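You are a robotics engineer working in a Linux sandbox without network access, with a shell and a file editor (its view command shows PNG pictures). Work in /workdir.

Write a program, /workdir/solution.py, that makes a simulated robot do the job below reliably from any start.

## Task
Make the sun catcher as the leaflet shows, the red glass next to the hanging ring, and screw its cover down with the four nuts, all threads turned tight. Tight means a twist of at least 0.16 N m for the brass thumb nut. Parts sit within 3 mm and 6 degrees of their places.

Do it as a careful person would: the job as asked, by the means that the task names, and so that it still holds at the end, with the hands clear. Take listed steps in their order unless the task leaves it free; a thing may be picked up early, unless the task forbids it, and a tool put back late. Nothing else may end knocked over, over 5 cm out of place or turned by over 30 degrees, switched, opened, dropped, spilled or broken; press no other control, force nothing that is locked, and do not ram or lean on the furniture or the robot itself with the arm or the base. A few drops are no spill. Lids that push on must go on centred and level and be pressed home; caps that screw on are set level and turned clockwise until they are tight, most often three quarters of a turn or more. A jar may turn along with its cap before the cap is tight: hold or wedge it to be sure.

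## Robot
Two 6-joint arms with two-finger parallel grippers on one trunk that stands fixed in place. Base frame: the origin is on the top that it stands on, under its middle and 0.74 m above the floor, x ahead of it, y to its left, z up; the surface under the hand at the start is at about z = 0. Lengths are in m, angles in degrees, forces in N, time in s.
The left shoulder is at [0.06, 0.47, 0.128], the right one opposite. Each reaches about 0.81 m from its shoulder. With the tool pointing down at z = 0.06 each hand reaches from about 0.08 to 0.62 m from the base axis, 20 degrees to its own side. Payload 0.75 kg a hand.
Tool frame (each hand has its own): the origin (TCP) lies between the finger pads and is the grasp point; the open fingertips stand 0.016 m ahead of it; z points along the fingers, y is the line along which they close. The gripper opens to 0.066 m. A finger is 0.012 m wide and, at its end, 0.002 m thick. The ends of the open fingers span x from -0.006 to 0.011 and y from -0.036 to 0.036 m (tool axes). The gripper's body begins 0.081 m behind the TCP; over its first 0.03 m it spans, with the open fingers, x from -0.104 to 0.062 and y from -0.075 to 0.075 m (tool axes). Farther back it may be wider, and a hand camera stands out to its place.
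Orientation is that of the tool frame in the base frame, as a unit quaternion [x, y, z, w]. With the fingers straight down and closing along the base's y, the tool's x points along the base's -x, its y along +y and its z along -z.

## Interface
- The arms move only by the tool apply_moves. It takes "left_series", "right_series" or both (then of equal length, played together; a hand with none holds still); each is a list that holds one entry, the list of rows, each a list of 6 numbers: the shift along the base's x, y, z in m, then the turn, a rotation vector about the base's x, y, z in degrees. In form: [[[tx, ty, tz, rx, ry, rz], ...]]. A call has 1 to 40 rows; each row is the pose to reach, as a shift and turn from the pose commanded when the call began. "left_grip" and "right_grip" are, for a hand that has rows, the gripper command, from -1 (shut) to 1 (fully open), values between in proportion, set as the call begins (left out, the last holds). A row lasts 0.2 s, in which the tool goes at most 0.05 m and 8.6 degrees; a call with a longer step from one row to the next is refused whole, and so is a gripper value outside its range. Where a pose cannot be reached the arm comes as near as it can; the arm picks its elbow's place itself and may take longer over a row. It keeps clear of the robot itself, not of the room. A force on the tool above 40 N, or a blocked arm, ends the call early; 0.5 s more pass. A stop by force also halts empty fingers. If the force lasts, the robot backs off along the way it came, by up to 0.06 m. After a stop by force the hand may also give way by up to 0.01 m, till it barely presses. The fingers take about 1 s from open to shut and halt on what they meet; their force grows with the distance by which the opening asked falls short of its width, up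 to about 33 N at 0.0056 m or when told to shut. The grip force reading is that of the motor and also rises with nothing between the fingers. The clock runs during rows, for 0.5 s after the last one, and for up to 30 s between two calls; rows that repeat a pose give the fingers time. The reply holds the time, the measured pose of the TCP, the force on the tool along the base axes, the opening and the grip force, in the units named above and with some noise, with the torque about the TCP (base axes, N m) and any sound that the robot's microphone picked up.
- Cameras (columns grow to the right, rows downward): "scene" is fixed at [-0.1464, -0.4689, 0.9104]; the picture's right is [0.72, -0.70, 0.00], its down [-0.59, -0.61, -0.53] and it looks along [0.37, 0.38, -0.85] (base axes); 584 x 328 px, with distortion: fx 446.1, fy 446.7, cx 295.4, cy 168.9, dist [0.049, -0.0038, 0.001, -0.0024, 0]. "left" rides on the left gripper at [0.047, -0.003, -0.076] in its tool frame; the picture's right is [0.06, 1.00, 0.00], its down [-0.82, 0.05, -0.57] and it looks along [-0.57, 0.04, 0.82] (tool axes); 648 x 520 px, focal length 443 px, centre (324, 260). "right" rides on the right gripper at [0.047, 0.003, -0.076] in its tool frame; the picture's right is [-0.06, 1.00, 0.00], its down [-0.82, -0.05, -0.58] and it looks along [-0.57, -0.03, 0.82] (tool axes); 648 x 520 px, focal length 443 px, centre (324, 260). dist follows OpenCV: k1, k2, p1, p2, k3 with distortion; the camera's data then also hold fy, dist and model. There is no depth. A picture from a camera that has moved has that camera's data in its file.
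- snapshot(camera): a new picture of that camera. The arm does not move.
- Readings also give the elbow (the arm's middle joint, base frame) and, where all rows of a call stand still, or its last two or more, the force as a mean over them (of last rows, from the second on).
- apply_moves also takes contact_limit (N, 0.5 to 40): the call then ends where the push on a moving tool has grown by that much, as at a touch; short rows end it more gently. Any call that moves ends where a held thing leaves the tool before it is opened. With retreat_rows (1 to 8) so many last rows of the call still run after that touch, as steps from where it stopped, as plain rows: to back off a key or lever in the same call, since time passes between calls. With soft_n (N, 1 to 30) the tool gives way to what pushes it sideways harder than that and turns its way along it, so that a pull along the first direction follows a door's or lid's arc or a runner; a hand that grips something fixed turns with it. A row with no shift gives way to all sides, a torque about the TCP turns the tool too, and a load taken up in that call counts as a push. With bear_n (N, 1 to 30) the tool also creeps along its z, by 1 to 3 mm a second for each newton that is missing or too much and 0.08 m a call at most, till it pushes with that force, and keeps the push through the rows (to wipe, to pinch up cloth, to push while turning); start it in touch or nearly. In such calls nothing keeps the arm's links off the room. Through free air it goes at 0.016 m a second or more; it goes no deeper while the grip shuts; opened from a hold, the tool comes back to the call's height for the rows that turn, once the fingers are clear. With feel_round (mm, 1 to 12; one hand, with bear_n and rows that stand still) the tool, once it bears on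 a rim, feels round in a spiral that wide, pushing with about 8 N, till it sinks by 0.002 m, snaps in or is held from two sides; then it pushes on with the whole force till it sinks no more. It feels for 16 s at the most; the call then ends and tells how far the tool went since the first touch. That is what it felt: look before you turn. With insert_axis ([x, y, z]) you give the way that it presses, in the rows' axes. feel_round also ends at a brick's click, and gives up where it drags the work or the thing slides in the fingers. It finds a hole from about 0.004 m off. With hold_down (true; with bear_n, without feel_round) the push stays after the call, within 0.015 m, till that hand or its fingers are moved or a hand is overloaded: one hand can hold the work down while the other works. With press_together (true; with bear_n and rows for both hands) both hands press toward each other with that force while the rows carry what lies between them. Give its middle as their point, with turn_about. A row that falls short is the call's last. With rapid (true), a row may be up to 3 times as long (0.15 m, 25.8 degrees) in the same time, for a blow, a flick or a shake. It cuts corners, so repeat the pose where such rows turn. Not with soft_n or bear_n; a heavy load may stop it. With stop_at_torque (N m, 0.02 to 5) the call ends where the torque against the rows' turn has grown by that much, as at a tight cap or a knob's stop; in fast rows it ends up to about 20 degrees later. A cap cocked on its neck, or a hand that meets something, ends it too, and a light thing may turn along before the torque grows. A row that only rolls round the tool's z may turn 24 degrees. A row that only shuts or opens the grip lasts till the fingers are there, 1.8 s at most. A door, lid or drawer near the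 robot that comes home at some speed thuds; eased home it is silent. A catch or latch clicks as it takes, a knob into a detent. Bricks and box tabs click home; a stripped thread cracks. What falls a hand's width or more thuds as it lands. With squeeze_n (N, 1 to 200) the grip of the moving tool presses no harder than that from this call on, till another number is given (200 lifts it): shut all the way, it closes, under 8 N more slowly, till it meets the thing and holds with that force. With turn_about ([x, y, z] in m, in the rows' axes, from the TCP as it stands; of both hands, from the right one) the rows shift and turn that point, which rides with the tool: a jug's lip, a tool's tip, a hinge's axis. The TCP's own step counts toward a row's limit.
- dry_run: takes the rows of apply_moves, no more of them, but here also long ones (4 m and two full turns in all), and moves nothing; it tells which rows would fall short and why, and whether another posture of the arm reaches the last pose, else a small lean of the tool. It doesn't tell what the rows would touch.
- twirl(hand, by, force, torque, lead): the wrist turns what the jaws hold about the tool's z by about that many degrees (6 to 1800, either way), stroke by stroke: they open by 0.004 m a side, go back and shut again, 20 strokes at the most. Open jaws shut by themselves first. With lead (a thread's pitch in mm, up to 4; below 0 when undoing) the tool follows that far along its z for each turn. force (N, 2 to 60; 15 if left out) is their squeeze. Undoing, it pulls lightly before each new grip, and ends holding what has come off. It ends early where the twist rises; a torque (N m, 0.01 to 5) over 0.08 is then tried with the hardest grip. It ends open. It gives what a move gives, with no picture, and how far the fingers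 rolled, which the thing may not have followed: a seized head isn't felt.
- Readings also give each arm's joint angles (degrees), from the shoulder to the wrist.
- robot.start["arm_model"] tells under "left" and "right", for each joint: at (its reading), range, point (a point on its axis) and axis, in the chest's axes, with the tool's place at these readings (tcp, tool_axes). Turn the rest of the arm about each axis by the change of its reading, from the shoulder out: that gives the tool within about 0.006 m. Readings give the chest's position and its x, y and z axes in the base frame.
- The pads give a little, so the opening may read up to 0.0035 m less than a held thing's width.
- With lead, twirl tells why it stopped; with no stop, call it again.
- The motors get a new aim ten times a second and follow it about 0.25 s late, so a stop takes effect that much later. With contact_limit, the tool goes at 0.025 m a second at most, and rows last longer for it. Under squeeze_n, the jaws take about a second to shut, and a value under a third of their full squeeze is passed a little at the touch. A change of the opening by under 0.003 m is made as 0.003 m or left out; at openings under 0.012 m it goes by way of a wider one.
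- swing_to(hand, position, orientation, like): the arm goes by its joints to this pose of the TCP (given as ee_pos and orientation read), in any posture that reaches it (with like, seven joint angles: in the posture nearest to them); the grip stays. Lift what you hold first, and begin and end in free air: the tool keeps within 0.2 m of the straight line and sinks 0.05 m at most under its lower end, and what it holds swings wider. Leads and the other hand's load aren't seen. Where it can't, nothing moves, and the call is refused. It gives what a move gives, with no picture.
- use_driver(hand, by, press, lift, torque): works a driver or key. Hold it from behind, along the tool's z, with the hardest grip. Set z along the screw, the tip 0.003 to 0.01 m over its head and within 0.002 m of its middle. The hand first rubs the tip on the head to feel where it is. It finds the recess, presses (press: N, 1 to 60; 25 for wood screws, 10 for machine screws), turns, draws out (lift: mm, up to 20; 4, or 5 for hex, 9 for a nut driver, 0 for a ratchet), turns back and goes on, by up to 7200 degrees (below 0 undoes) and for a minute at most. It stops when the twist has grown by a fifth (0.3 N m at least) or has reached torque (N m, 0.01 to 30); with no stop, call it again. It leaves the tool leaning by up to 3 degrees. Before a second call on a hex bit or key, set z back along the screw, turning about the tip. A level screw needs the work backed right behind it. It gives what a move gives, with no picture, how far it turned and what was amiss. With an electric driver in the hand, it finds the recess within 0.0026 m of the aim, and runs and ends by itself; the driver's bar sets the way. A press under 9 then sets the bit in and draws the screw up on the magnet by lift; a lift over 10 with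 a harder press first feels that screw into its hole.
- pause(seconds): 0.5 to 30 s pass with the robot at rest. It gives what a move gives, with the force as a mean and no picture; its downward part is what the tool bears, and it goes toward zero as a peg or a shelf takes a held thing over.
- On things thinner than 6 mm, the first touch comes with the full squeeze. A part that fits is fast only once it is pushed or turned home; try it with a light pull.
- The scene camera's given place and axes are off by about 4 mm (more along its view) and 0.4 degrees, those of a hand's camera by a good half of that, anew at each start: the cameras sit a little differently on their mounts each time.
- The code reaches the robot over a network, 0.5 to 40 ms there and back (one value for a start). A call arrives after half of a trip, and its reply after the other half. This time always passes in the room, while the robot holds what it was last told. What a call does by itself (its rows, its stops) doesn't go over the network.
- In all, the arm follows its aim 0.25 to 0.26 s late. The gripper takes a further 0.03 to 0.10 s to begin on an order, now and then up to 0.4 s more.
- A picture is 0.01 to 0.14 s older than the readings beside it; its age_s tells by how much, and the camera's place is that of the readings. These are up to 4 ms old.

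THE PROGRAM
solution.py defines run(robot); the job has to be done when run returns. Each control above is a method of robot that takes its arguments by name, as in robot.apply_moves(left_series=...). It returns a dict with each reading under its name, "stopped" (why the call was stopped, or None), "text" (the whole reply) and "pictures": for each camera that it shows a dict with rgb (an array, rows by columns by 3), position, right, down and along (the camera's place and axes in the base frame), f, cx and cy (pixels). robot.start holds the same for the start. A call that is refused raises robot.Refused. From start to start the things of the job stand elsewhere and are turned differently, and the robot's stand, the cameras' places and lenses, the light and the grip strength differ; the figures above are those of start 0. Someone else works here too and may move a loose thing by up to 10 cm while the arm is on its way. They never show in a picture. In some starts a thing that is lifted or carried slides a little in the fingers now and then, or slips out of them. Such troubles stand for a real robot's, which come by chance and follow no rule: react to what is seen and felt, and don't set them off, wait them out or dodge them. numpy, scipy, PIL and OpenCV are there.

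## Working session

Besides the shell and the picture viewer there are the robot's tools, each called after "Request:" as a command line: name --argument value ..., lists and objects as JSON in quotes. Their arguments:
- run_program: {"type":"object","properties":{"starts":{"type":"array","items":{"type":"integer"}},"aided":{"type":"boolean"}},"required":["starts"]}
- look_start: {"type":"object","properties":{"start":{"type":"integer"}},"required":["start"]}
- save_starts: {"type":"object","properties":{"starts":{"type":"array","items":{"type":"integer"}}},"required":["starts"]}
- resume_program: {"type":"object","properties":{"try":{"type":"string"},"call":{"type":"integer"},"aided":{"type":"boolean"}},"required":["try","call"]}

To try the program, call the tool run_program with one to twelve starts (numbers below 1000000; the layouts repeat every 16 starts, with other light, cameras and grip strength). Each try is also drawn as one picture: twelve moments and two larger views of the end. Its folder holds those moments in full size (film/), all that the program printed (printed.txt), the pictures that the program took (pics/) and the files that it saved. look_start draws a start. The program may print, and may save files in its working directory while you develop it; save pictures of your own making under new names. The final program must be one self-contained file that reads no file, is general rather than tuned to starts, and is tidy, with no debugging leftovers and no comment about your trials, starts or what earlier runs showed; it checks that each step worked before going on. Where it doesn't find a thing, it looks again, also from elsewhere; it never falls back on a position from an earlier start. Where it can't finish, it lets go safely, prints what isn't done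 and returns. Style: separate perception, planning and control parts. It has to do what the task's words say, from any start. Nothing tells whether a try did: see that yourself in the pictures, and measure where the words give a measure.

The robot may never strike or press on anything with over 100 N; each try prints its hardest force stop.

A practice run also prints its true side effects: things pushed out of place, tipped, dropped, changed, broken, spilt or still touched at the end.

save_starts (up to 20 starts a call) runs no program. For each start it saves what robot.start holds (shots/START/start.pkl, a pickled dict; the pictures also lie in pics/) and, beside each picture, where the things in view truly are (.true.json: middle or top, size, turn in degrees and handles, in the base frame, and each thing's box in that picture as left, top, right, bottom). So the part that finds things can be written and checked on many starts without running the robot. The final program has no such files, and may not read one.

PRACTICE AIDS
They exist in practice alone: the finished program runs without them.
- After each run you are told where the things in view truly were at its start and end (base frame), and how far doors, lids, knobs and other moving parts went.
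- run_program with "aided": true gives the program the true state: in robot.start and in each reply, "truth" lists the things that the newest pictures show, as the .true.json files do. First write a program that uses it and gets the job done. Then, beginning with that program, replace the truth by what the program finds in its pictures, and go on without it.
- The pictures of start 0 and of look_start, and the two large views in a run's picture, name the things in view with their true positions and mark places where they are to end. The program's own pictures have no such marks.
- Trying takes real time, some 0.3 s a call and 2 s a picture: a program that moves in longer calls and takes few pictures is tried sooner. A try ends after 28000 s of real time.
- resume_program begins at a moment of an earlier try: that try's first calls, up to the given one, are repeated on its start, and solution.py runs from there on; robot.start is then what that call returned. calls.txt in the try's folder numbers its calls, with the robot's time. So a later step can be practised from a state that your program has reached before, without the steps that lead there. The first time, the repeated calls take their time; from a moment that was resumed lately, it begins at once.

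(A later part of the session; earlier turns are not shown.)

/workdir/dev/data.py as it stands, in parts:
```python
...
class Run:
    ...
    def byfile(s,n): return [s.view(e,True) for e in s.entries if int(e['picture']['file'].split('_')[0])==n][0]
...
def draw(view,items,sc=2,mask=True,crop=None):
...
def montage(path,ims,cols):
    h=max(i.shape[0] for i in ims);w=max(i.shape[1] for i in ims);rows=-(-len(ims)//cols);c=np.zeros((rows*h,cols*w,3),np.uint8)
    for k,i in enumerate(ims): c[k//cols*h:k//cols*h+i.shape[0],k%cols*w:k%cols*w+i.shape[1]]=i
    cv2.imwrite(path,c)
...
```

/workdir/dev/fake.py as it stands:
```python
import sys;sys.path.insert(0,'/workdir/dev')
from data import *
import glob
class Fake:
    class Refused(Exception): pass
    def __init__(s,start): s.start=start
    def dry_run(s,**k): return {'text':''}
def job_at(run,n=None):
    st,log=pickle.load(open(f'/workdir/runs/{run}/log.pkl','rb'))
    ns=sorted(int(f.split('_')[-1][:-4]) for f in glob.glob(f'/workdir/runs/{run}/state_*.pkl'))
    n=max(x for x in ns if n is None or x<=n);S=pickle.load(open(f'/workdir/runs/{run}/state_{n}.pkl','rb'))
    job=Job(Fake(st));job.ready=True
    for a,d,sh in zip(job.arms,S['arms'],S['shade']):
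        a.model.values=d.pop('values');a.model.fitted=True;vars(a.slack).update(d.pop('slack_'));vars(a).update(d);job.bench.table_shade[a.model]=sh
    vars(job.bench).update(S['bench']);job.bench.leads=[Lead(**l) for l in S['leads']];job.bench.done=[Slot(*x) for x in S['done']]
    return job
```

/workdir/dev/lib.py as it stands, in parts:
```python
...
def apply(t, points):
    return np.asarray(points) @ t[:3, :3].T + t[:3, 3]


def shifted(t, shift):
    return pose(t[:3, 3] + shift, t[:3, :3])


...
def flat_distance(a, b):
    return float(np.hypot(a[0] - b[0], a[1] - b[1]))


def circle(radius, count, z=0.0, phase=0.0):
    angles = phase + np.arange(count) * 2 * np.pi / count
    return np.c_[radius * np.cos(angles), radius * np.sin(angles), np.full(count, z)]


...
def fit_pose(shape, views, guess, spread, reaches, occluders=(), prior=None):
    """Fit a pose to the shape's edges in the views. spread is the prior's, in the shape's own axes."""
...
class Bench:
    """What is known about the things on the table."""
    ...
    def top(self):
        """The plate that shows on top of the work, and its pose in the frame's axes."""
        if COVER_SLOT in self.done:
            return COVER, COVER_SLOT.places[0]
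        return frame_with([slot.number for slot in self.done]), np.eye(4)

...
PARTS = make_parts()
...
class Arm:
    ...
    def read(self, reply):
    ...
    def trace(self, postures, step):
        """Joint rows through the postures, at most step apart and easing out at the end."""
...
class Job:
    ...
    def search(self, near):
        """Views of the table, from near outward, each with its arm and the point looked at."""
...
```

```bash
cd /workdir; cat src/30_perception.py
```

```text
# ======================================================================
# Perception: the hand cameras and what they show
# ======================================================================


def picture_pose(picture):
    axes = np.c_[picture["right"], picture["down"], picture["along"]]
    return pose(picture["position"], Rotation.from_matrix(axes).as_matrix())


def to_hsv(rgb):
    return cv2.cvtColor(np.clip(rgb, 0, 255).astype(np.float32) / 255, cv2.COLOR_RGB2HSV)


def sample(image, pixels, interpolation=cv2.INTER_LINEAR, outside=0):
    grid = np.asarray(pixels, np.float32).reshape(-1, pixels.shape[-2], 2)
    values = cv2.remap(image, grid, None, interpolation, borderMode=cv2.BORDER_CONSTANT, borderValue=outside)
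    return values.reshape(pixels.shape[:-1] + image.shape[2:])


class Calibration:
    """An arm's true tool and camera poses for its joint readings.

    The values are six joint offsets, the give of shoulder and elbow under the arm's
    weight, and the camera's shift and turn on its mount.
    """

    MOUNTS = {"left": (0.047, -0.0028, -0.0757), "right": (0.047, 0.0028, -0.0757)}
    SPREAD = np.r_[[3 * DEG] * 6, [1 * DEG] * 2, [5 * MM] * 3, [1.5 * DEG] * 3]
    NOISE = np.r_[[0.3 * MM] * 3, [0.08 * DEG] * 3]

    def __init__(self, kin, picture, side):
        self.kin = kin
        camera = picture_pose(picture)
        self.mount = pose(self.MOUNTS[side], (inverse(kin.tool) @ camera)[:3, :3])
        self.bias = camera[:3, 3] - (kin.tool @ self.mount)[:3, 3]
        self.values = np.zeros(14)
        self.fitted = False

    def errors(self, q, values=None):
        values = self.values if values is None else values
        return values[:6] + np.r_[0, values[6:8], 0, 0, 0] * self.kin.levers(q)

    def tool(self, q, values=None):
        return self.kin.forward(q + self.errors(q, values))

    def lens(self, values=None):
        values = self.values if values is None else values
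        return nudged(self.mount, values[8:14])

    def joints_of_picture(self, picture, seed):
        q = self.kin.solve(shifted(picture_pose(picture), -self.bias) @ inverse(self.mount), seed)
        return seed if q is None else q

    def posture(self, target, near, margin=1.0):
        """The joint readings at which the tool truly is at target, or None."""
        close = np.abs(difference(target, self.kin.forward(near))) < [0.08] * 3 + [0.6] * 3
        q = self.kin.solve(target, near if close.all() else self.kin.seed(target))
        if q is None:
            return None
        q -= self.errors(q - self.errors(q))
        q[5] = wrap(q[5])
        return q if self.kin.allowed(q, margin) else None

    def fit(self, sightings):
        """Fit the values to (joints, the frame's pose in the camera) pairs; return the frame, or None if they disagree."""
        first = self.tool(sightings[0][0]) @ self.lens() @ sightings[0][1]

        def frame(x):
            return level_pose((x[14], x[15], FRAME_TOP), x[16])

        def misses(x):
            rows = []
            for q, seen in sightings:
                camera = frame(x) @ inverse(seen)
                step = difference(self.tool(q, x), camera @ inverse(self.lens(x)))
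                rows.append(step / self.NOISE)
            return np.array(rows)

        start = np.r_[self.values, first[:2, 3], yaw_of(first)]
        scale = np.r_[self.SPREAD, 0.01, 0.01, 0.05]
        x = least_squares(lambda x: np.r_[misses(x).ravel(), x[:14] / self.SPREAD], start,
                          x_scale=scale, loss="soft_l1", f_scale=2.0).x
        if np.linalg.norm(misses(x), axis=1).max() > 12:
            return None
        self.values, self.fitted = x[:14], True
        return frame(x)


def link(models, frames):
    """Turn the arms' first joints until both put the frame in one place; return it, or None if they cannot."""

    def turned(turns):
        feet = [pose(model.kin.points[0]) for model in models]
        return [foot @ pose(turn=model.kin.axes[0] * turn) @ inverse(foot) @ frame
                for model, foot, frame, turn in zip(models, feet, frames, turns)]

    def misses(turns):
        return np.r_[difference(*turned(turns))[[0, 1, 5]] / [MM, MM, 0.3 * DEG], turns / (2 * DEG)]

    result = least_squares(misses, np.zeros(2))
    if np.linalg.norm(result.fun) > 7:
        return None
    for model, turn in zip(models, result.x):
        model.values[0] += turn
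    return turned(result.x)[0]


class View:
    """One picture of a hand camera."""

    def __init__(self, picture, model, q, opening):
        self.rgb = picture["rgb"].astype(np.float32)
        self.focal, self.centre = picture["f"], np.array([picture["cx"], picture["cy"]])
        self.model, self.q, self.opening = model, q, opening
        self.update()

    def update(self):
        """Take up the arm's newest calibration."""
        self.tool = self.model.tool(self.q)
        self.camera = self.tool @ self.model.lens()
        self.to_camera = inverse(self.camera)
        self.eye = self.camera[:3, 3]
        self.fingers = np.zeros(self.rgb.shape[:2], np.uint8)
        for side in (-1, 1):
            self.fill(self.fingers, apply(self.tool, finger_corners(self.opening, side)), 5 if self.model.fitted else 25)

    @cached_property
    def hsv(self):
        return to_hsv(cv2.GaussianBlur(self.rgb, (0, 0), 1.0))

    def project(self, points):
        seen = apply(self.to_camera, points)
        return seen[..., :2] / np.maximum(seen[..., 2:], 0.01) * self.focal + self.centre

    def rays(self, pixels):
        flat = (np.asarray(pixels, float) - self.centre) / self.focal
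        return unit(np.concatenate([flat, np.ones_like(flat[..., :1])], axis=-1)) @ self.camera[:3, :3].T

    def on_level(self, pixels, z):
        rays = self.rays(pixels)
        return self.eye + rays * (z - self.eye[2]) / np.minimum(rays[..., 2:], -0.05)

    def fill(self, mask, corners, margin):
        hull = cv2.convexHull(np.clip(self.project(corners), -3000, 3000).round().astype(np.int32))
        cv2.fillConvexPoly(mask, hull, 1)
        cv2.polylines(mask, [hull], True, 1, 2 * margin)

    def hidden(self, occluders=()):
        """The mask of what the fingers and these convex things cover."""
        mask = self.fingers.copy()
        for corners in occluders:
            self.fill(mask, corners, 3)
        return mask

    def outline(self, edges_from, place, spacing=4.0):
        """Points on a shape's edges in its own axes, their pixels and outward normals."""
        edges = edges_from(apply(inverse(place), self.eye))
        ends = self.project(apply(place, edges))
        runs = ends[:, 1] - ends[:, 0]
        lengths = np.linalg.norm(runs, axis=1) + 1e-9
        totals = np.cumsum(np.minimum(lengths, 400))
        marks = np.arange(spacing / 2, totals[-1], spacing)
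        index = np.searchsorted(totals, marks)
        share = 1 - (totals[index] - marks) / np.minimum(lengths, 400)[index]
        points = edges[index, 0] + share[:, None] * (edges[index, 1] - edges[index, 0])
        normals = (runs / lengths[:, None])[index][:, ::-1] * [-1, 1]
        return points, self.project(apply(place, points)), normals

    def find_edges(self, paint, pixels, normals, reach, hidden):
        """Along each normal, where the paint ends (nan where it is not seen to)."""
        offsets = np.arange(-reach - 3, reach + 3.01, 0.5)
        line = pixels[:, None] + normals[:, None] * offsets[:, None]
        along = normals[:, None, ::-1] * [1, -1]
        profile = sum(sample(self.rgb, line + k * along, cv2.INTER_CUBIC) for k in (-1.3, 0, 1.3)) / 3
        hsv = to_hsv(profile)
        likeness = paint.likeness(hsv)
        if paint.shaded_walls:
            likeness *= hsv[..., 2] / 0.5
        clear = sample(hidden, line, cv2.INTER_NEAREST, 1) == 0
        step = np.linalg.norm(profile[:, 8:-4] - profile[:, 4:-8], axis=2)
        fall = likeness[:, :-12] - likeness[:, 12:]
        peak = (step >= np.roll(step, 1, axis=1)) & (step >= np.roll(step, -1, axis=1))
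        peak &= clear[:, :-12] & clear[:, 12:] & (step > 9) & (fall > -0.3)
        peak[:, [0, -1]] = False
        offsets = offsets[6:-6]
        evidence = np.sqrt(step) * (0.3 + np.maximum(fall, 0)) * peak / (1 + 1.5 * (offsets / reach) ** 2)
        rows, best = np.arange(len(pixels)), np.clip(evidence.argmax(axis=1), 1, len(offsets) - 2)
        before, at, after = (step[rows, best + k] for k in (-1, 0, 1))
        found = offsets[best] + 0.25 * (before - after) / np.minimum(before - 2 * at + after, -1e-3)
        return np.where(evidence[rows, best] > 0, found, np.nan)


@dataclass
class Fit:
    """A pose, its covariance in its own axes, and how much of the outline is in sight and was found."""

    place: np.ndarray
    covariance: np.ndarray
    in_sight: float
    support: float
    count: int

    @property
    def position(self):
        return self.place[:3, 3]


def own_step(place, step):
    return place @ pose(step[:3], step[3:])


def fit_pose(shape, views, guess, spread, reaches, occluders=(), prior=None):
    """Fit a pose to the shape's edges in the views. spread is the prior's, in the shape's own axes."""
    prior = guess if prior is None else prior
    masks = [view.hidden(occluders) for view in views]
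    place, slips = guess, np.zeros((len(views), 3))
    size = 6 + slips.size
    stiffness = np.r_[1 / np.asarray(spread) ** 2, np.full(slips.size, 1 / (0.4 * MM if len(views) > 1 else 1e-6) ** 2)]
    for reach in reaches:
        marks, total, visible = [], 0, 0
        for view, mask, slip in zip(views, masks, slips):
            points, pixels, normals = view.outline(shape.edges, shifted(place, slip), 4.0 if reach < 6 else 7.0)
            free = sample(mask, pixels[None], cv2.INTER_NEAREST, 1)[0] == 0
            total, visible = total + len(points), visible + free.sum()
            points, pixels, normals = points[free], pixels[free], normals[free]
            offsets = view.find_edges(shape.paint, pixels, normals, reach, mask) if free.any() else np.empty(0)
            found = np.isfinite(offsets)
            marks.append((points[found], (pixels + normals * offsets[:, None])[found], normals[found]))
        for _ in range(3):
            away = inverse(prior) @ place
            matrix = np.diag(stiffness)
            gradient = stiffness * np.r_[away[:3, 3], rotation_vector(away), slips.ravel()]
            inliers = 0
            for i, (view, (points, targets, normals)) in enumerate(zip(views, marks)):
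                to_camera = view.to_camera @ shifted(place, slips[i])
                seen = apply(to_camera, points)
                flat = seen[:, :2] / seen[:, 2:]
                misses = ((flat * view.focal + view.centre - targets) * normals).sum(axis=1)
                pull = np.c_[normals, -(normals * flat).sum(axis=1)] * view.focal / seen[:, 2:]
                own = pull @ to_camera[:3, :3]
                jacobian = np.zeros((len(points), size))
                jacobian[:, :6] = np.c_[own, np.cross(points, own)]
                jacobian[:, 6 + 3 * i:9 + 3 * i] = pull @ view.to_camera[:3, :3]
                noise = max(0.6, reach / 4)
                weights = 1 / (noise ** 2 + misses ** 2)
                matrix += jacobian.T @ (jacobian * weights[:, None])
                gradient += jacobian.T @ (weights * misses)
                inliers += (np.abs(misses) < 1.0).sum()
            step = -np.linalg.solve(matrix, gradient)
            place, slips = own_step(place, step[:6]), slips + step[6:].reshape(-1, 3)
    return Fit(place, np.linalg.inv(matrix)[:6, :6], visible / max(total, 1), inliers / max(visible, 1), int(inliers))


def refit(shape, views, guess, spread, starts, occluders=()):
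    """The best of several fits, begun at these steps away from the guess."""
    fits = [fit_pose(shape, views, guess, spread, (5, 3, 2), occluders)]
    fits += [fit_pose(shape, views, own_step(guess, step), spread, (11, 7, 4, 3, 2), occluders, guess) for step in starts]
    return max(fits, key=lambda fit: fit.count)


def around(*steps):
    """No step, and each of these (millimetres and degrees) either way."""
    steps = np.array(steps) * np.repeat([MM, DEG], 3)
    return np.concatenate([np.zeros((1, 6)), steps, -steps])


def top_view(view, image, middle, half, cell, z):
    """The image as seen from straight above, with rows along y and columns along x; 0 where hidden."""
    steps = np.arange(-half, half + 1) * cell
    x, y = np.meshgrid(middle[0] + steps, middle[1] + steps)
    pixels = view.project(np.stack([x, y, np.full_like(x, z)], axis=-1))
    return sample(image * (1 - view.fingers), pixels)


def locate_plate(plate, view, near, z, half_range):
    """Rough poses of a plate within half_range of near, the best first. Their yaw holds to an eighth turn."""
    cell, size = 2.5 * MM, 44
    half = size + int(half_range / cell)
    wood = top_view(view, 2 * plate.paint.likeness(view.hsv).astype(np.float32) - 1, near, half, cell, z)
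    found = []
    for scale, yaw in itertools.product((0.92, 1.0, 1.08), np.arange(10) * EIGHTH / 10):
        template = np.zeros((2 * size + 1,) * 2, np.float32)
        for polygon, value in [(plate.rim * 1.07, -1), (plate.rim, 1)] + [(w, -1) for w in plate.windows]:
            corners = apply(level_pose((0, 0, 0), yaw), polygon)[:, :2] * scale / cell + size
            cv2.fillPoly(template, [np.round(corners * 16).astype(np.int32)], value, shift=4)
        _, score, _, cell_at = cv2.minMaxLoc(cv2.matchTemplate(wood, template, cv2.TM_CCORR) / np.abs(template).sum())
        middle = np.r_[near[:2] + (np.array(cell_at) + size - half) * cell, z]
        found.append((score, level_pose(view.eye + (middle - view.eye) / scale, yaw)))
    return [place for score, place in sorted(found, key=lambda f: -f[0])[:3] if score > 0.15]


FREE = np.r_[[20 * MM] * 3, [8 * DEG] * 3]


def find_plate(plate, view, near, z, half_range, occluders=()):
    """The plate's pose from one view, or None."""
    fits = [fit_pose(plate, [view], guess, FREE, (14, 9, 5, 3, 2), occluders)
            for guess in locate_plate(plate, view, np.asarray(near, float), z, half_range)]
    best = max(fits, key=lambda fit: fit.count, default=None)
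    return best if best and best.support > 0.5 and best.count > 100 else None


@dataclass
class Blob:
    """A patch of one paint. size is its area over that of the part; doubt runs from 0 to about 1."""

    pixel: np.ndarray
    position: np.ndarray
    size: float
    doubt: float


def find_blobs(view, solid, z=0.012):
    mask = (solid.paint.likeness(view.hsv) > 0.5).astype(np.uint8) * (1 - view.fingers)
    mask = cv2.morphologyEx(cv2.morphologyEx(mask, cv2.MORPH_OPEN, np.ones((3, 3))), cv2.MORPH_CLOSE, np.ones((5, 5)))
    rim = cv2.dilate(view.fingers, np.ones((5, 5)), borderValue=1)
    blobs = []
    for contour in cv2.findContours(mask, cv2.RETR_EXTERNAL, cv2.CHAIN_APPROX_NONE)[0]:
        hull = cv2.convexHull(contour)
        moments = cv2.moments(hull)
        if moments["m00"] < 60 or cv2.contourArea(contour) < 0.25 * moments["m00"]:
            continue
        pixel = np.array([moments["m10"], moments["m01"]]) / moments["m00"]
        position = view.on_level(pixel, z)
        seen = apply(view.to_camera, position)
        size = moments["m00"] * seen[2] ** 3 / np.linalg.norm(seen) / view.focal ** 2 / solid.area
        cut = rim[contour[:, 0, 1], contour[:, 0, 0]].mean() > 0.08
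        roundness = moments["m00"] / np.pi / cv2.minEnclosingCircle(hull)[1] ** 2
        slant = np.linalg.norm(seen) / (view.eye[2] - z)
        doubt = abs(np.log(size / 1.05)) + 0.3 * cut + 2 * max(0.0, 0.65 - roundness) + 0.3 * max(0.0, slant - 1.3)
        blobs.append(Blob(pixel, position, size, doubt))
    return blobs


def nearest_blob(view, solid, near, radius):
    blobs = [b for b in find_blobs(view, solid, near[2]) if 0.3 < b.size < 3.2 and flat_distance(b.position, near) < radius]
    return min(blobs, key=lambda b: flat_distance(b.position, near), default=None)


def crossing(views, pixels, z):
    """The point nearest to the pixels' rays, drawn a little toward the height z."""
    matrix, vector = 0.02 * np.outer(UP, UP), 0.02 * z * UP
    for view, pixel in zip(views, pixels):
        ray = view.rays(pixel)
        across = np.eye(3) - np.outer(ray, ray)
        matrix, vector = matrix + across, vector + across @ view.eye
    return np.linalg.solve(matrix, vector)


def contrast(solid, view, likeness, place):
    """How much better the paint fits just inside the outline than just outside."""
    _, pixels, normals = view.outline(solid.silhouette, place, 10.0)
    inside, outside = sample(likeness, np.stack([pixels - 3 * normals, pixels + 3 * normals]))
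    return float(np.mean(inside - outside))


LYING = np.r_[[10 * MM] * 3, 15 * DEG, 15 * DEG, 30 * DEG]


def find_solid(solid, views, near, radius, occluders=()):
    """The pose of a loose part that lies within radius of near, or None."""
    sightings = [(view, blob) for view in views if (blob := nearest_blob(view, solid, near, radius))]
    if not sightings:
        return None
    views = [view for view, _ in sightings]
    middle = crossing(views, [blob.pixel for _, blob in sightings], near[2])
    maps = [cv2.GaussianBlur(solid.paint.likeness(view.hsv).astype(np.float32), (0, 0), 3) for view in views]
    guesses = [pose(middle, attitude) @ pose(-solid.centroid) for attitude in solid.attitudes]
    guesses.sort(key=lambda g: -sum(contrast(solid, view, likeness, g) for view, likeness in zip(views, maps)))
    fits = [fit_pose(solid, views, guess, LYING, (12, 8, 5, 3, 2), occluders) for guess in guesses[:8]]
    best = max(fits, key=lambda fit: fit.count)
    for _ in range(2):
        if 0.4 < best.support < 0.88:
            best = refit(solid, views, best.place, LYING, around((0, 0, 3, 0, 0, 0), (0, 0, 0, 8, 0, 0), (0, 0, 0, 0, 8, 0)), occluders)
    return best


def credit(kind, views, fit):
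    """How far a loose part's fit can be trusted.

    Brass shows few clear edges. A fallen part is easily mistaken for the end of something
    larger, unless its paint ends with its outline all round.
    """
    if tilt_of(fit.place) < 45 * DEG:
        return fit.support + 0.08 * (kind == "brass")
    spills = []
    for view in views:
        _, pixels, normals = view.outline(SOLIDS[kind].silhouette, fit.place, 6.0)
        spills.append(np.mean(PAINTS[kind].likeness(sample(view.hsv, (pixels + 7 * normals)[None])) > 0.5))
    return fit.support + (0.14 if kind == "brass" and np.mean(spills) < 0.03 else -0.04)


def shows_collar(view, nut):
    """Whether the face on top of a nut is not smooth but carries the collar, which belongs underneath."""
    top = fit_pose(SOLIDS["brass"], [view], nut, np.r_[[1 * MM] * 3, [1 * DEG] * 3], (3, 2)).place
    pixels = view.project(apply(top, np.stack([circle(r, 36, NUT_HEIGHT / 2) for r in np.arange(5.5, 9.6, 0.5) * MM])))
    free = ~sample(view.fingers, pixels, cv2.INTER_NEAREST, 1).any(axis=0)
    brightness = sample(view.rgb.mean(axis=2), pixels)[:, free]
    return free.sum() > 12 and np.median(np.abs(np.diff(brightness, 2, axis=0)).max(axis=0)) > 0.33 * (brightness.mean() + 5)


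def attitude_of_nut(views, nut):
    """A nut's fitted pose, turned over if it shows its collar, and spun until its y axis is level."""
    if tilt_of(nut) < 45 * DEG and np.mean([shows_collar(view, nut) for view in views]) >= 0.5:
        nut = nut @ pose(NUT_COLLAR * UP, (np.pi, 0, 0))
    return nut @ pose(turn=np.arctan2(nut[2, 1], nut[2, 0]) * UP)


def ring_evidence(view, frame):
    """For each of the eight spokes, how much a brass ring shows at its end."""
    likeness = PAINTS["brass"].likeness(view.hsv).astype(np.float32)
    evidence = np.zeros(8)
    for k in range(8):
        middle = heading(k * EIGHTH) * RING_CIRCLE
        band, eye = (view.project(apply(frame, middle + circle(r, 24, -3 * MM)))[None] for r in (9.3 * MM, 5 * MM))
        free = sample(view.fingers, band, cv2.INTER_NEAREST, 1) == 0
        evidence[k] = np.mean(free * (sample(likeness, band) - sample(likeness, eye)))
    return evidence


def in_eighths(place, like):
    """A plate's pose, turned by whole eighths to the yaw nearest to that of like."""
    return place @ level_pose((0, 0, 0), np.round((yaw_of(like) - yaw_of(place)) / EIGHTH) * EIGHTH)


def hole_evidence(view, cover):
    """How much more the odd spokes of the cover look drilled than the even ones."""
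    evidence = 0.0
    for k in range(8):
        middle = heading(k * EIGHTH) * STUD_CIRCLE
        pixels = np.stack([view.project(apply(cover, middle + circle(r * COVER_HOLE_RADIUS, 12))) for r in (0.5, 1.7)])
        if not sample(view.fingers, pixels, cv2.INTER_NEAREST, 1).any():
            hole, wood = sample(view.rgb, pixels)
            evidence += np.linalg.norm(hole - wood.mean(axis=0), axis=1).mean() / np.linalg.norm(wood.mean(axis=0)) * (-1) ** (k + 1)
    return evidence


def rail_evidence(view, cover):
    """How much more the rails under the cover seem to run along its x axis than along its y axis."""
    evidence = np.zeros(8)
    for k in range(8):
        spots = heading((k + 0.5) * EIGHTH) * 50 * MM + circle(4 * MM, 8, -COVER_THICKNESS)
        pixels = view.project(apply(cover, spots))[None]
        colour = sample(view.hsv, pixels)[0]
        evidence[k] = np.nan if sample(view.fingers, pixels, cv2.INTER_NEAREST, 1).any() else np.mean(colour[:, 1] * colour[:, 2])
    across, along = evidence[[1, 2, 5, 6]], evidence[[0, 3, 4, 7]]
    return 0.0 if np.isnan(across).all() or np.isnan(along).all() else np.nanmean(across) - np.nanmean(along)


def paper_likeness(view):
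    hue, saturation, value = np.moveaxis(view.hsv, -1, 0)
    greenish = ramp((60 - np.abs(hue - 140)) / 10) * ramp((saturation - 0.07) / 0.03)
    return (ramp((0.2 - saturation) / 0.06) * ramp((value - 0.42) / 0.1) * (1 - greenish)).astype(np.float32)


def locate_leaflet(views):
    """The middle of the leaflet's front foot, with x pointing into the leaflet, or None."""
    middle, cell, half, size = np.array([0.5, 0.0]), 5 * MM, 100, 54
    paper = np.clip(sum(top_view(view, 2 * paper_likeness(view) - 1, middle, half, cell, 0.0) for view in views), -1, 1)
    end, found = LEAFLET_WIDTH / 2, []
    for yaw in np.radians(np.arange(-20, 21, 2.5)):
        template = np.zeros((2 * size + 1,) * 2, np.float32)
        for near, far, side, value in ((-0.02, 0.012, end + 0.05, -1), (0.0, 0.02, end, 1)):
            corners = apply(level_pose((0, 0, 0), yaw), [[near, -side, 0], [far, -side, 0], [far, side, 0], [near, side, 0]])
            cv2.fillPoly(template, [np.round((corners[:, :2] / cell + size) * 16).astype(np.int32)], value, shift=4)
        template[template < 0] *= (template > 0).sum() / (template < 0).sum()
        _, score, _, at = cv2.minMaxLoc(cv2.matchTemplate(paper, template, cv2.TM_CCORR) / np.abs(template).sum())
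        found.append((score, level_pose(np.r_[middle + (np.array(at) + size - half) * cell, 0.0], yaw)))
    score, place = max(found, key=lambda f: f[0])
    return place if score > 0.3 else None


def shades(view, points):
    """The colour at these places without its brightness; nan where it is hidden."""
    pixels = view.project(points)[None]
    rgb = sample(cv2.GaussianBlur(view.rgb, (0, 0), 2), pixels)[0] + 1
    hidden = (sample(view.fingers, pixels, cv2.INTER_NEAREST, 1)[0] > 0) | (rgb.max(axis=1) < 45)
    return np.where(hidden[:, None], np.nan, rgb / rgb.sum(axis=1, keepdims=True))
```

```bash
cd /workdir; grep -n "the frame is no longer" -B32 runs/026_start35/trace.txt | cut -c1-190 | head -90
cat > /tmp/a.py <<'E'
import sys;sys.path.insert(0,'/workdir/dev')
from fake import *
r=Run('026_start35');job=job_at('026_start35',470)
ims=[]
for n in (482,484,522,524):
    v=r.byfile(n);ims.append(draw(v,[(job.bench.top[0],job.bench.frame)],1))
montage('/workdir/dev/a.png',ims,2)
E
python /tmp/a.py
```

```text
385- 413  539.2    sits #458 blue4 -> True 
386- 413  539.2    sits #458 green2 -> True 
387- 413  539.2    sits #458 green5 -> True 
388- 413  539.2  = True 
389- 413  539.2  DONE state 414 [303 11 12 y163 t0]
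390- 413  539.2  lay_cover cover0
391- 413  539.2    seek cover0
392- 413  539.2      examine_cover L (293 268 26)
393- 416  542.9        find_plate #462 -> fit([311 260 26 y44 t0] s0.98 v0.98 n504) 
394- 416  542.9        hole_evidence #462 -> -2.68 
395- 419  545.0        find_plate #465 -> fit([311 260 26 y45 t0] s0.87 v0.75 n578) 
396- 419  545.0        hole_evidence #462 -> -2.68 
397- 419  545.0        hole_evidence #465 -> -1.25 
398- 419  545.0        rail_evidence #462 -> -0.19 
399- 419  545.0        rail_evidence #465 -> -0.17 
400- 419  545.0      = [311 260 26 y180 t0] 
401- 419  545.0    = L [311 260 26 y180 t0] 
402- 419  545.0    watch_frame R
403- 424  549.9      track #470 True <-0.0 -1.5 -0.2|-0.0 0.1 0.8>
404- 424  549.9    take L cover0 [311 260 26 y180 t0]
405- 426  551.3      grip L 0.034 -> 34.0 
406- 426  551.3      grasp L -> w 18 pitch -0 lean 0 room 83 stretch 318 stops 2 
407- 428  553.8      refit #474 -> <-0.3 -0.9 0.3|-0.1 0.3 0.2> s0.74 v0.28 
408- 430  554.8      settle L -> True [ 0.2 -0.1 -0.2] 
409- 431  556.2      settle L -> True [-0.1  0.1 -0.6] 
410- 432  561.9      grip L 0.000 -> 19.4 
411- 433  563.5    bring L cover0 R
412- 436  566.8      refit #482 -> <-1.6 1.6 -0.0|-0.3 -0.5 0.7> s0.91 v0.68 
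413- 436  566.8    = [0 0 15 y0 t0] 
414- 436  566.8    enter L R [0 0 15 y0 t0] 0.019
415- 438  568.2      refit #484 -> <0.1 0.3 -0.0|0.0 0.0 0.1> s0.93 v0.69 
416- 438  568.2      track #484 False <0.0 0.0 0.0|0.0 0.0 0.0>
417: 438  568.2    !! enter the frame is no longer where it was
418: 438  568.2  !! lay_cover the frame is no longer where it was
419- 438  568.2  recover 
420- 440  570.2    set_down L (303 9 12)
421- 442  573.0      resting_attitude  -> [0 0 7 y-112 t1] 
422- 447  582.6      press L ->  F[ 2. -1.  6.] 
423- 448  583.9      grip L 0.035 -> 33.7 
424- 449  585.5  lay_cover cover0
425- 449  585.5    seek cover0
426- 449  585.5      examine_cover L (540 290 7)
427- 452  590.9        find_plate #499 -> fit([530 297 6 y38 t1] s1.00 v0.98 n564) 
428- 452  590.9        hole_evidence #499 -> 2.70 
429- 455  593.1        find_plate #502 -> fit([530 298 6 y38 t1] s0.99 v0.76 n617) 
430- 455  593.1        hole_evidence #499 -> 2.70 
431- 455  593.1        hole_evidence #502 -> 1.40 
432- 455  593.1        rail_evidence #499 -> -0.00 
433- 455  593.1        rail_evidence #502 -> 0.00 
434- 455  593.1      = [530 298 6 y128 t1] 
435- 455  593.1    = L [530 298 6 y128 t1] 
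436- 455  593.1    watch_frame R
437- 460  599.0    take L cover0 [530 298 6 y128 t1]
438- 462  600.5      grip L 0.034 -> 34.0 
439- 462  600.5      grasp L -> w 18 pitch 1 lean 0 room 63 stretch 488 stops 2 
440- 464  603.9      refit #512 -> <1.0 -0.6 0.4|0.0 0.4 -0.1> s0.67 v0.28 
441- 466  605.0      settle L -> True [-0.8 -0.1  0. ] 
442- 468  607.1      settle L -> False [ 0.3 -0.2 -3.1] 
443- 470  609.3      grip L 0.000 -> 16.7 
444- 471  611.0    bring L cover0 R
445- 474  616.9      refit #522 -> <-1.7 -0.2 -0.8|0.1 -0.5 1.6> s0.94 v0.90 
446- 474  616.9    = [-0 -0 15 y-90 t0] 
447- 474  616.9    enter L R [-0 -0 15 y-90 t0] 0.019
448- 476  618.0      refit #524 -> <-0.2 0.4 -0.0|-0.0 0.0 0.0> s0.89 v0.89 
449- 476  618.0      track #524 False <0.0 0.0 0.0|0.0 0.0 0.0>
450: 476  618.0    !! enter the frame is no longer where it was
451: 476  618.0  !! lay_cover the frame is no longer where it was
452- 476  618.0  recover 
453- 476  618.0    set_down L (303 9 12)
454- 479  621.2      resting_attitude  -> [0 0 7 y114 t1] 
455- 483  630.5      press L ->  F[-0. -1.  4.] 
456- 484  631.6      grip L 0.033 -> 32.3 
457- 485  633.2  lay_cover cover0
458- 485  633.2    seek cover0
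459- 485  633.2      examine_cover L (530 299 7)
460- 488  636.6        find_plate #537 -> fit([520 307 6 y37 t1] s0.99 v0.98 n561) 
461- 488  636.6        hole_evidence #537 -> 2.61 
462- 491  638.6        find_plate #540 -> fit([521 307 6 y37 t1] s0.99 v0.76 n618) 
463- 491  638.6        hole_evidence #537 -> 2.61 
464- 491  638.6        hole_evidence #540 -> 1.43 
465- 491  638.6        rail_evidence #537 -> -0.00 
466- 491  638.6        rail_evidence #540 -> 0.00 
467- 491  638.6      = [521 307 6 y37 t1] 
468- 491  638.6    = L [521 307 6 y37 t1] 
469- 491  638.6    watch_frame R
470- 496  644.4    take L cover0 [521 307 6 y37 t1]
471- 498  645.9      grip L 0.034 -> 33.7 
472- 498  645.9      grasp L -> w 18 pitch -1 lean 0 room 26 stretch 487 stops 2 
473- 500  649.3      refit #549 -> <0.4 0.6 -0.1|0.2 -0.5 0.2> s0.68 v0.29 
474- 502  650.5      settle L -> True [0.2 0.2 0.2] 
```

View /workdir/dev/a.png

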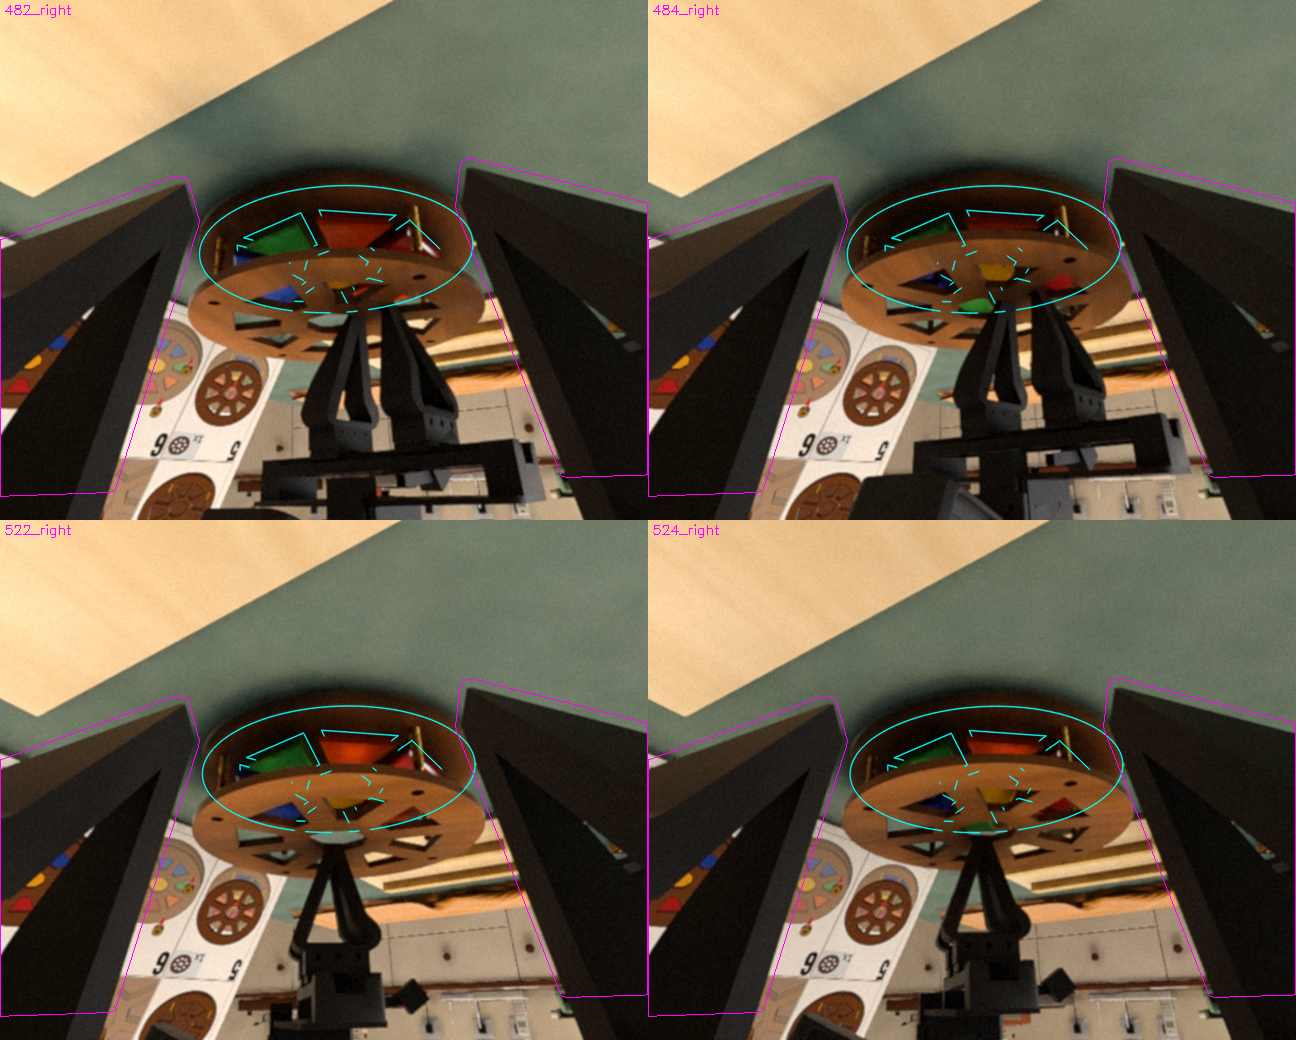

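```bash
cd /workdir; cat > /tmp/b.py <<'E'
import sys,re,glob;sys.path.insert(0,'/workdir/dev')
from fake import *
for run in sorted(glob.glob('/workdir/runs/026_start*'))+sorted(glob.glob('/workdir/runs/025_start*')):
    name=run.split('/')[-1];L=open(run+'/trace.txt').read().split('\n')
    idx=[i for i,l in enumerate(L) if 'lay_cover cover0' in l]
    if not idx: continue
    n0=int(L[idx[0]].split()[0]);r=Run(name);job=job_at(name,n0+1)
    out=[];on=False
    for l in L[idx[0]:]:
        if 'DONE cover0' in l or 'confirm cover0' in l: break
        if ' bring ' in l: on=True
        if 'recover' in l: on=False
        m=re.search(r'refit #(\d+)',l)
        if m and on:
            n=int(m.group(1));v=r.byfile(n)
            f=[e for e in r.log if e['kind']=='fit' and e['files'][0]==v.file][0]
            corners=apply(f['place'],PARTS['cover'].shape.corners)
            plate,_=job.bench.top;F=job.bench.frame
            fits=[fit_pose(plate,[v],F,Bench.TRACKING,re_,[corners]) for re_ in ((6,3,2),(22,15,10,6,3,2))]
            b=max(fits,key=lambda f:f.count)
            bad=[max((fit_pose(plate,[v],shifted(F,s),Bench.TRACKING,re_,[corners]) for re_ in ((6,3,2),)),key=lambda f:f.count) for s in circle(0.03,5)]
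            out.append('%.2f/%d d%.1f (bad %.2f/%d)'%(b.support,b.count,flat_distance(b.position,F[:3,3])*1e3,max(x.support for x in bad),max(x.count for x in bad)))
    print(name,' | '.join(out[:7]),flush=True)
E
python /tmp/b.py
```

```text
026_start30 0.84/144 d0.1 (bad 0.24/49) | 0.82/119 d0.3 (bad 0.24/38)
026_start31 0.90/166 d1.6 (bad 0.28/54) | 0.84/134 d1.6 (bad 0.31/56) | 0.80/124 d1.8 (bad 0.29/51) | 0.83/128 d1.7 (bad 0.30/52)
026_start32 0.92/166 d4.6 (bad 0.30/43) | 0.89/142 d4.6 (bad 0.35/36) | 0.88/133 d4.6 (bad 0.27/40)
026_start33 0.84/134 d1.7 (bad 0.24/42) | 0.71/101 d1.7 (bad 0.34/52) | 0.82/117 d1.6 (bad 0.29/42) | 0.80/117 d1.7 (bad 0.27/42) | 0.84/119 d1.7 (bad 0.38/57)
026_start34 0.79/142 d1.9 (bad 0.15/25) | 0.55/84 d1.9 (bad 0.14/26)
026_start35 0.75/115 d1.7 (bad 0.30/49) | 0.53/72 d2.1 (bad 0.23/35) | 0.75/112 d2.0 (bad 0.28/39) | 0.53/75 d2.1 (bad 0.26/39) | 0.72/110 d1.6 (bad 0.22/38) | 0.51/69 d1.9 (bad 0.27/43) | 0.79/117 d1.8 (bad 0.25/40)
026_start37 0.81/150 d0.6 (bad 0.23/42) | 0.82/130 d0.7 (bad 0.28/49) | 0.81/126 d0.8 (bad 0.23/37)
026_start38 0.90/142 d0.9 (bad 0.21/36) | 0.87/122 d1.1 (bad 0.39/54) | 0.90/137 d1.0 (bad 0.33/48) | 0.83/117 d1.0 (bad 0.31/44)
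026_start39 0.81/135 d2.3 (bad 0.26/46) | 0.79/122 d2.1 (bad 0.32/50)
026_start42 0.80/148 d2.7 (bad 0.21/35) | 0.72/115 d2.7 (bad 0.21/37) | 0.73/116 d2.7 (bad 0.23/39)
026_start43 0.87/163 d1.3 (bad 0.23/42) | 0.85/134 d1.3 (bad 0.22/39) | 0.86/146 d1.3 (bad 0.23/44) | 0.77/126 d1.4 (bad 0.23/42)
025_start10 0.78/146 d2.5 (bad 0.28/55) | 0.71/113 d2.6 (bad 0.30/53) | 0.74/116 d2.6 (bad 0.34/59) | 0.69/109 d2.4 (bad 0.30/53) | 0.76/119 d2.6 (bad 0.34/60)
025_start12 0.89/153 d0.7 (bad 0.29/53) | 0.87/132 d0.5 (bad 0.30/51)
025_start15 0.92/159 d1.6 (bad 0.30/44) | 0.89/132 d1.5 (bad 0.24/41) | 0.89/132 d1.5 (bad 0.29/48)
025_start16 0.88/160 d2.5 (bad 0.28/56) | 0.81/129 d2.6 (bad 0.28/52)
025_start17 0.87/137 d1.7 (bad 0.32/57) | 0.80/109 d1.3 (bad 0.36/54) | 0.80/113 d1.5 (bad 0.35/53)
025_start18 0.87/157 d2.6 (bad 0.33/53) | 0.79/131 d2.5 (bad 0.31/55) | 0.71/115 d2.7 (bad 0.28/48)
025_start19 0.81/142 d2.0 (bad 0.17/28) | 0.66/103 d2.0 (bad 0.25/43) | 0.71/110 d2.0 (bad 0.25/42)
025_start20 0.90/167 d0.7 (bad 0.36/51) | 0.88/144 d0.7 (bad 0.35/51) | 0.88/135 d0.8 (bad 0.37/55) | 0.88/135 d0.8 (bad 0.34/57) | 0.93/143 d0.8 (bad 0.39/68) | 0.90/137 d0.6 (bad 0.35/61)
025_start21 0.91/160 d1.3 (bad 0.39/73) | 0.92/144 d1.6 (bad 0.41/72) | 0.89/131 d1.6 (bad 0.36/60)
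025_start29 0.71/133 d1.3 (bad 0.19/39) | 0.68/110 d1.5 (bad 0.23/41) | 0.68/106 d1.2 (bad 0.24/43) | 0.70/111 d1.4 (bad 0.23/42) | 0.63/103 d1.3 (bad 0.27/49) | 0.69/111 d1.3 (bad 0.22/40) | 0.63/105 d1.4 (bad 0.23/41)
025_start7 0.89/146 d2.7 (bad 0.37/54) | 0.90/142 d2.7 (bad 0.44/72) | 0.79/114 d2.5 (bad 0.39/53) | 0.84/122 d2.5 (bad 0.44/64)
025_start8 0.88/135 d1.5 (bad 0.22/34) | 0.74/99 d1.5 (bad 0.28/44)
```

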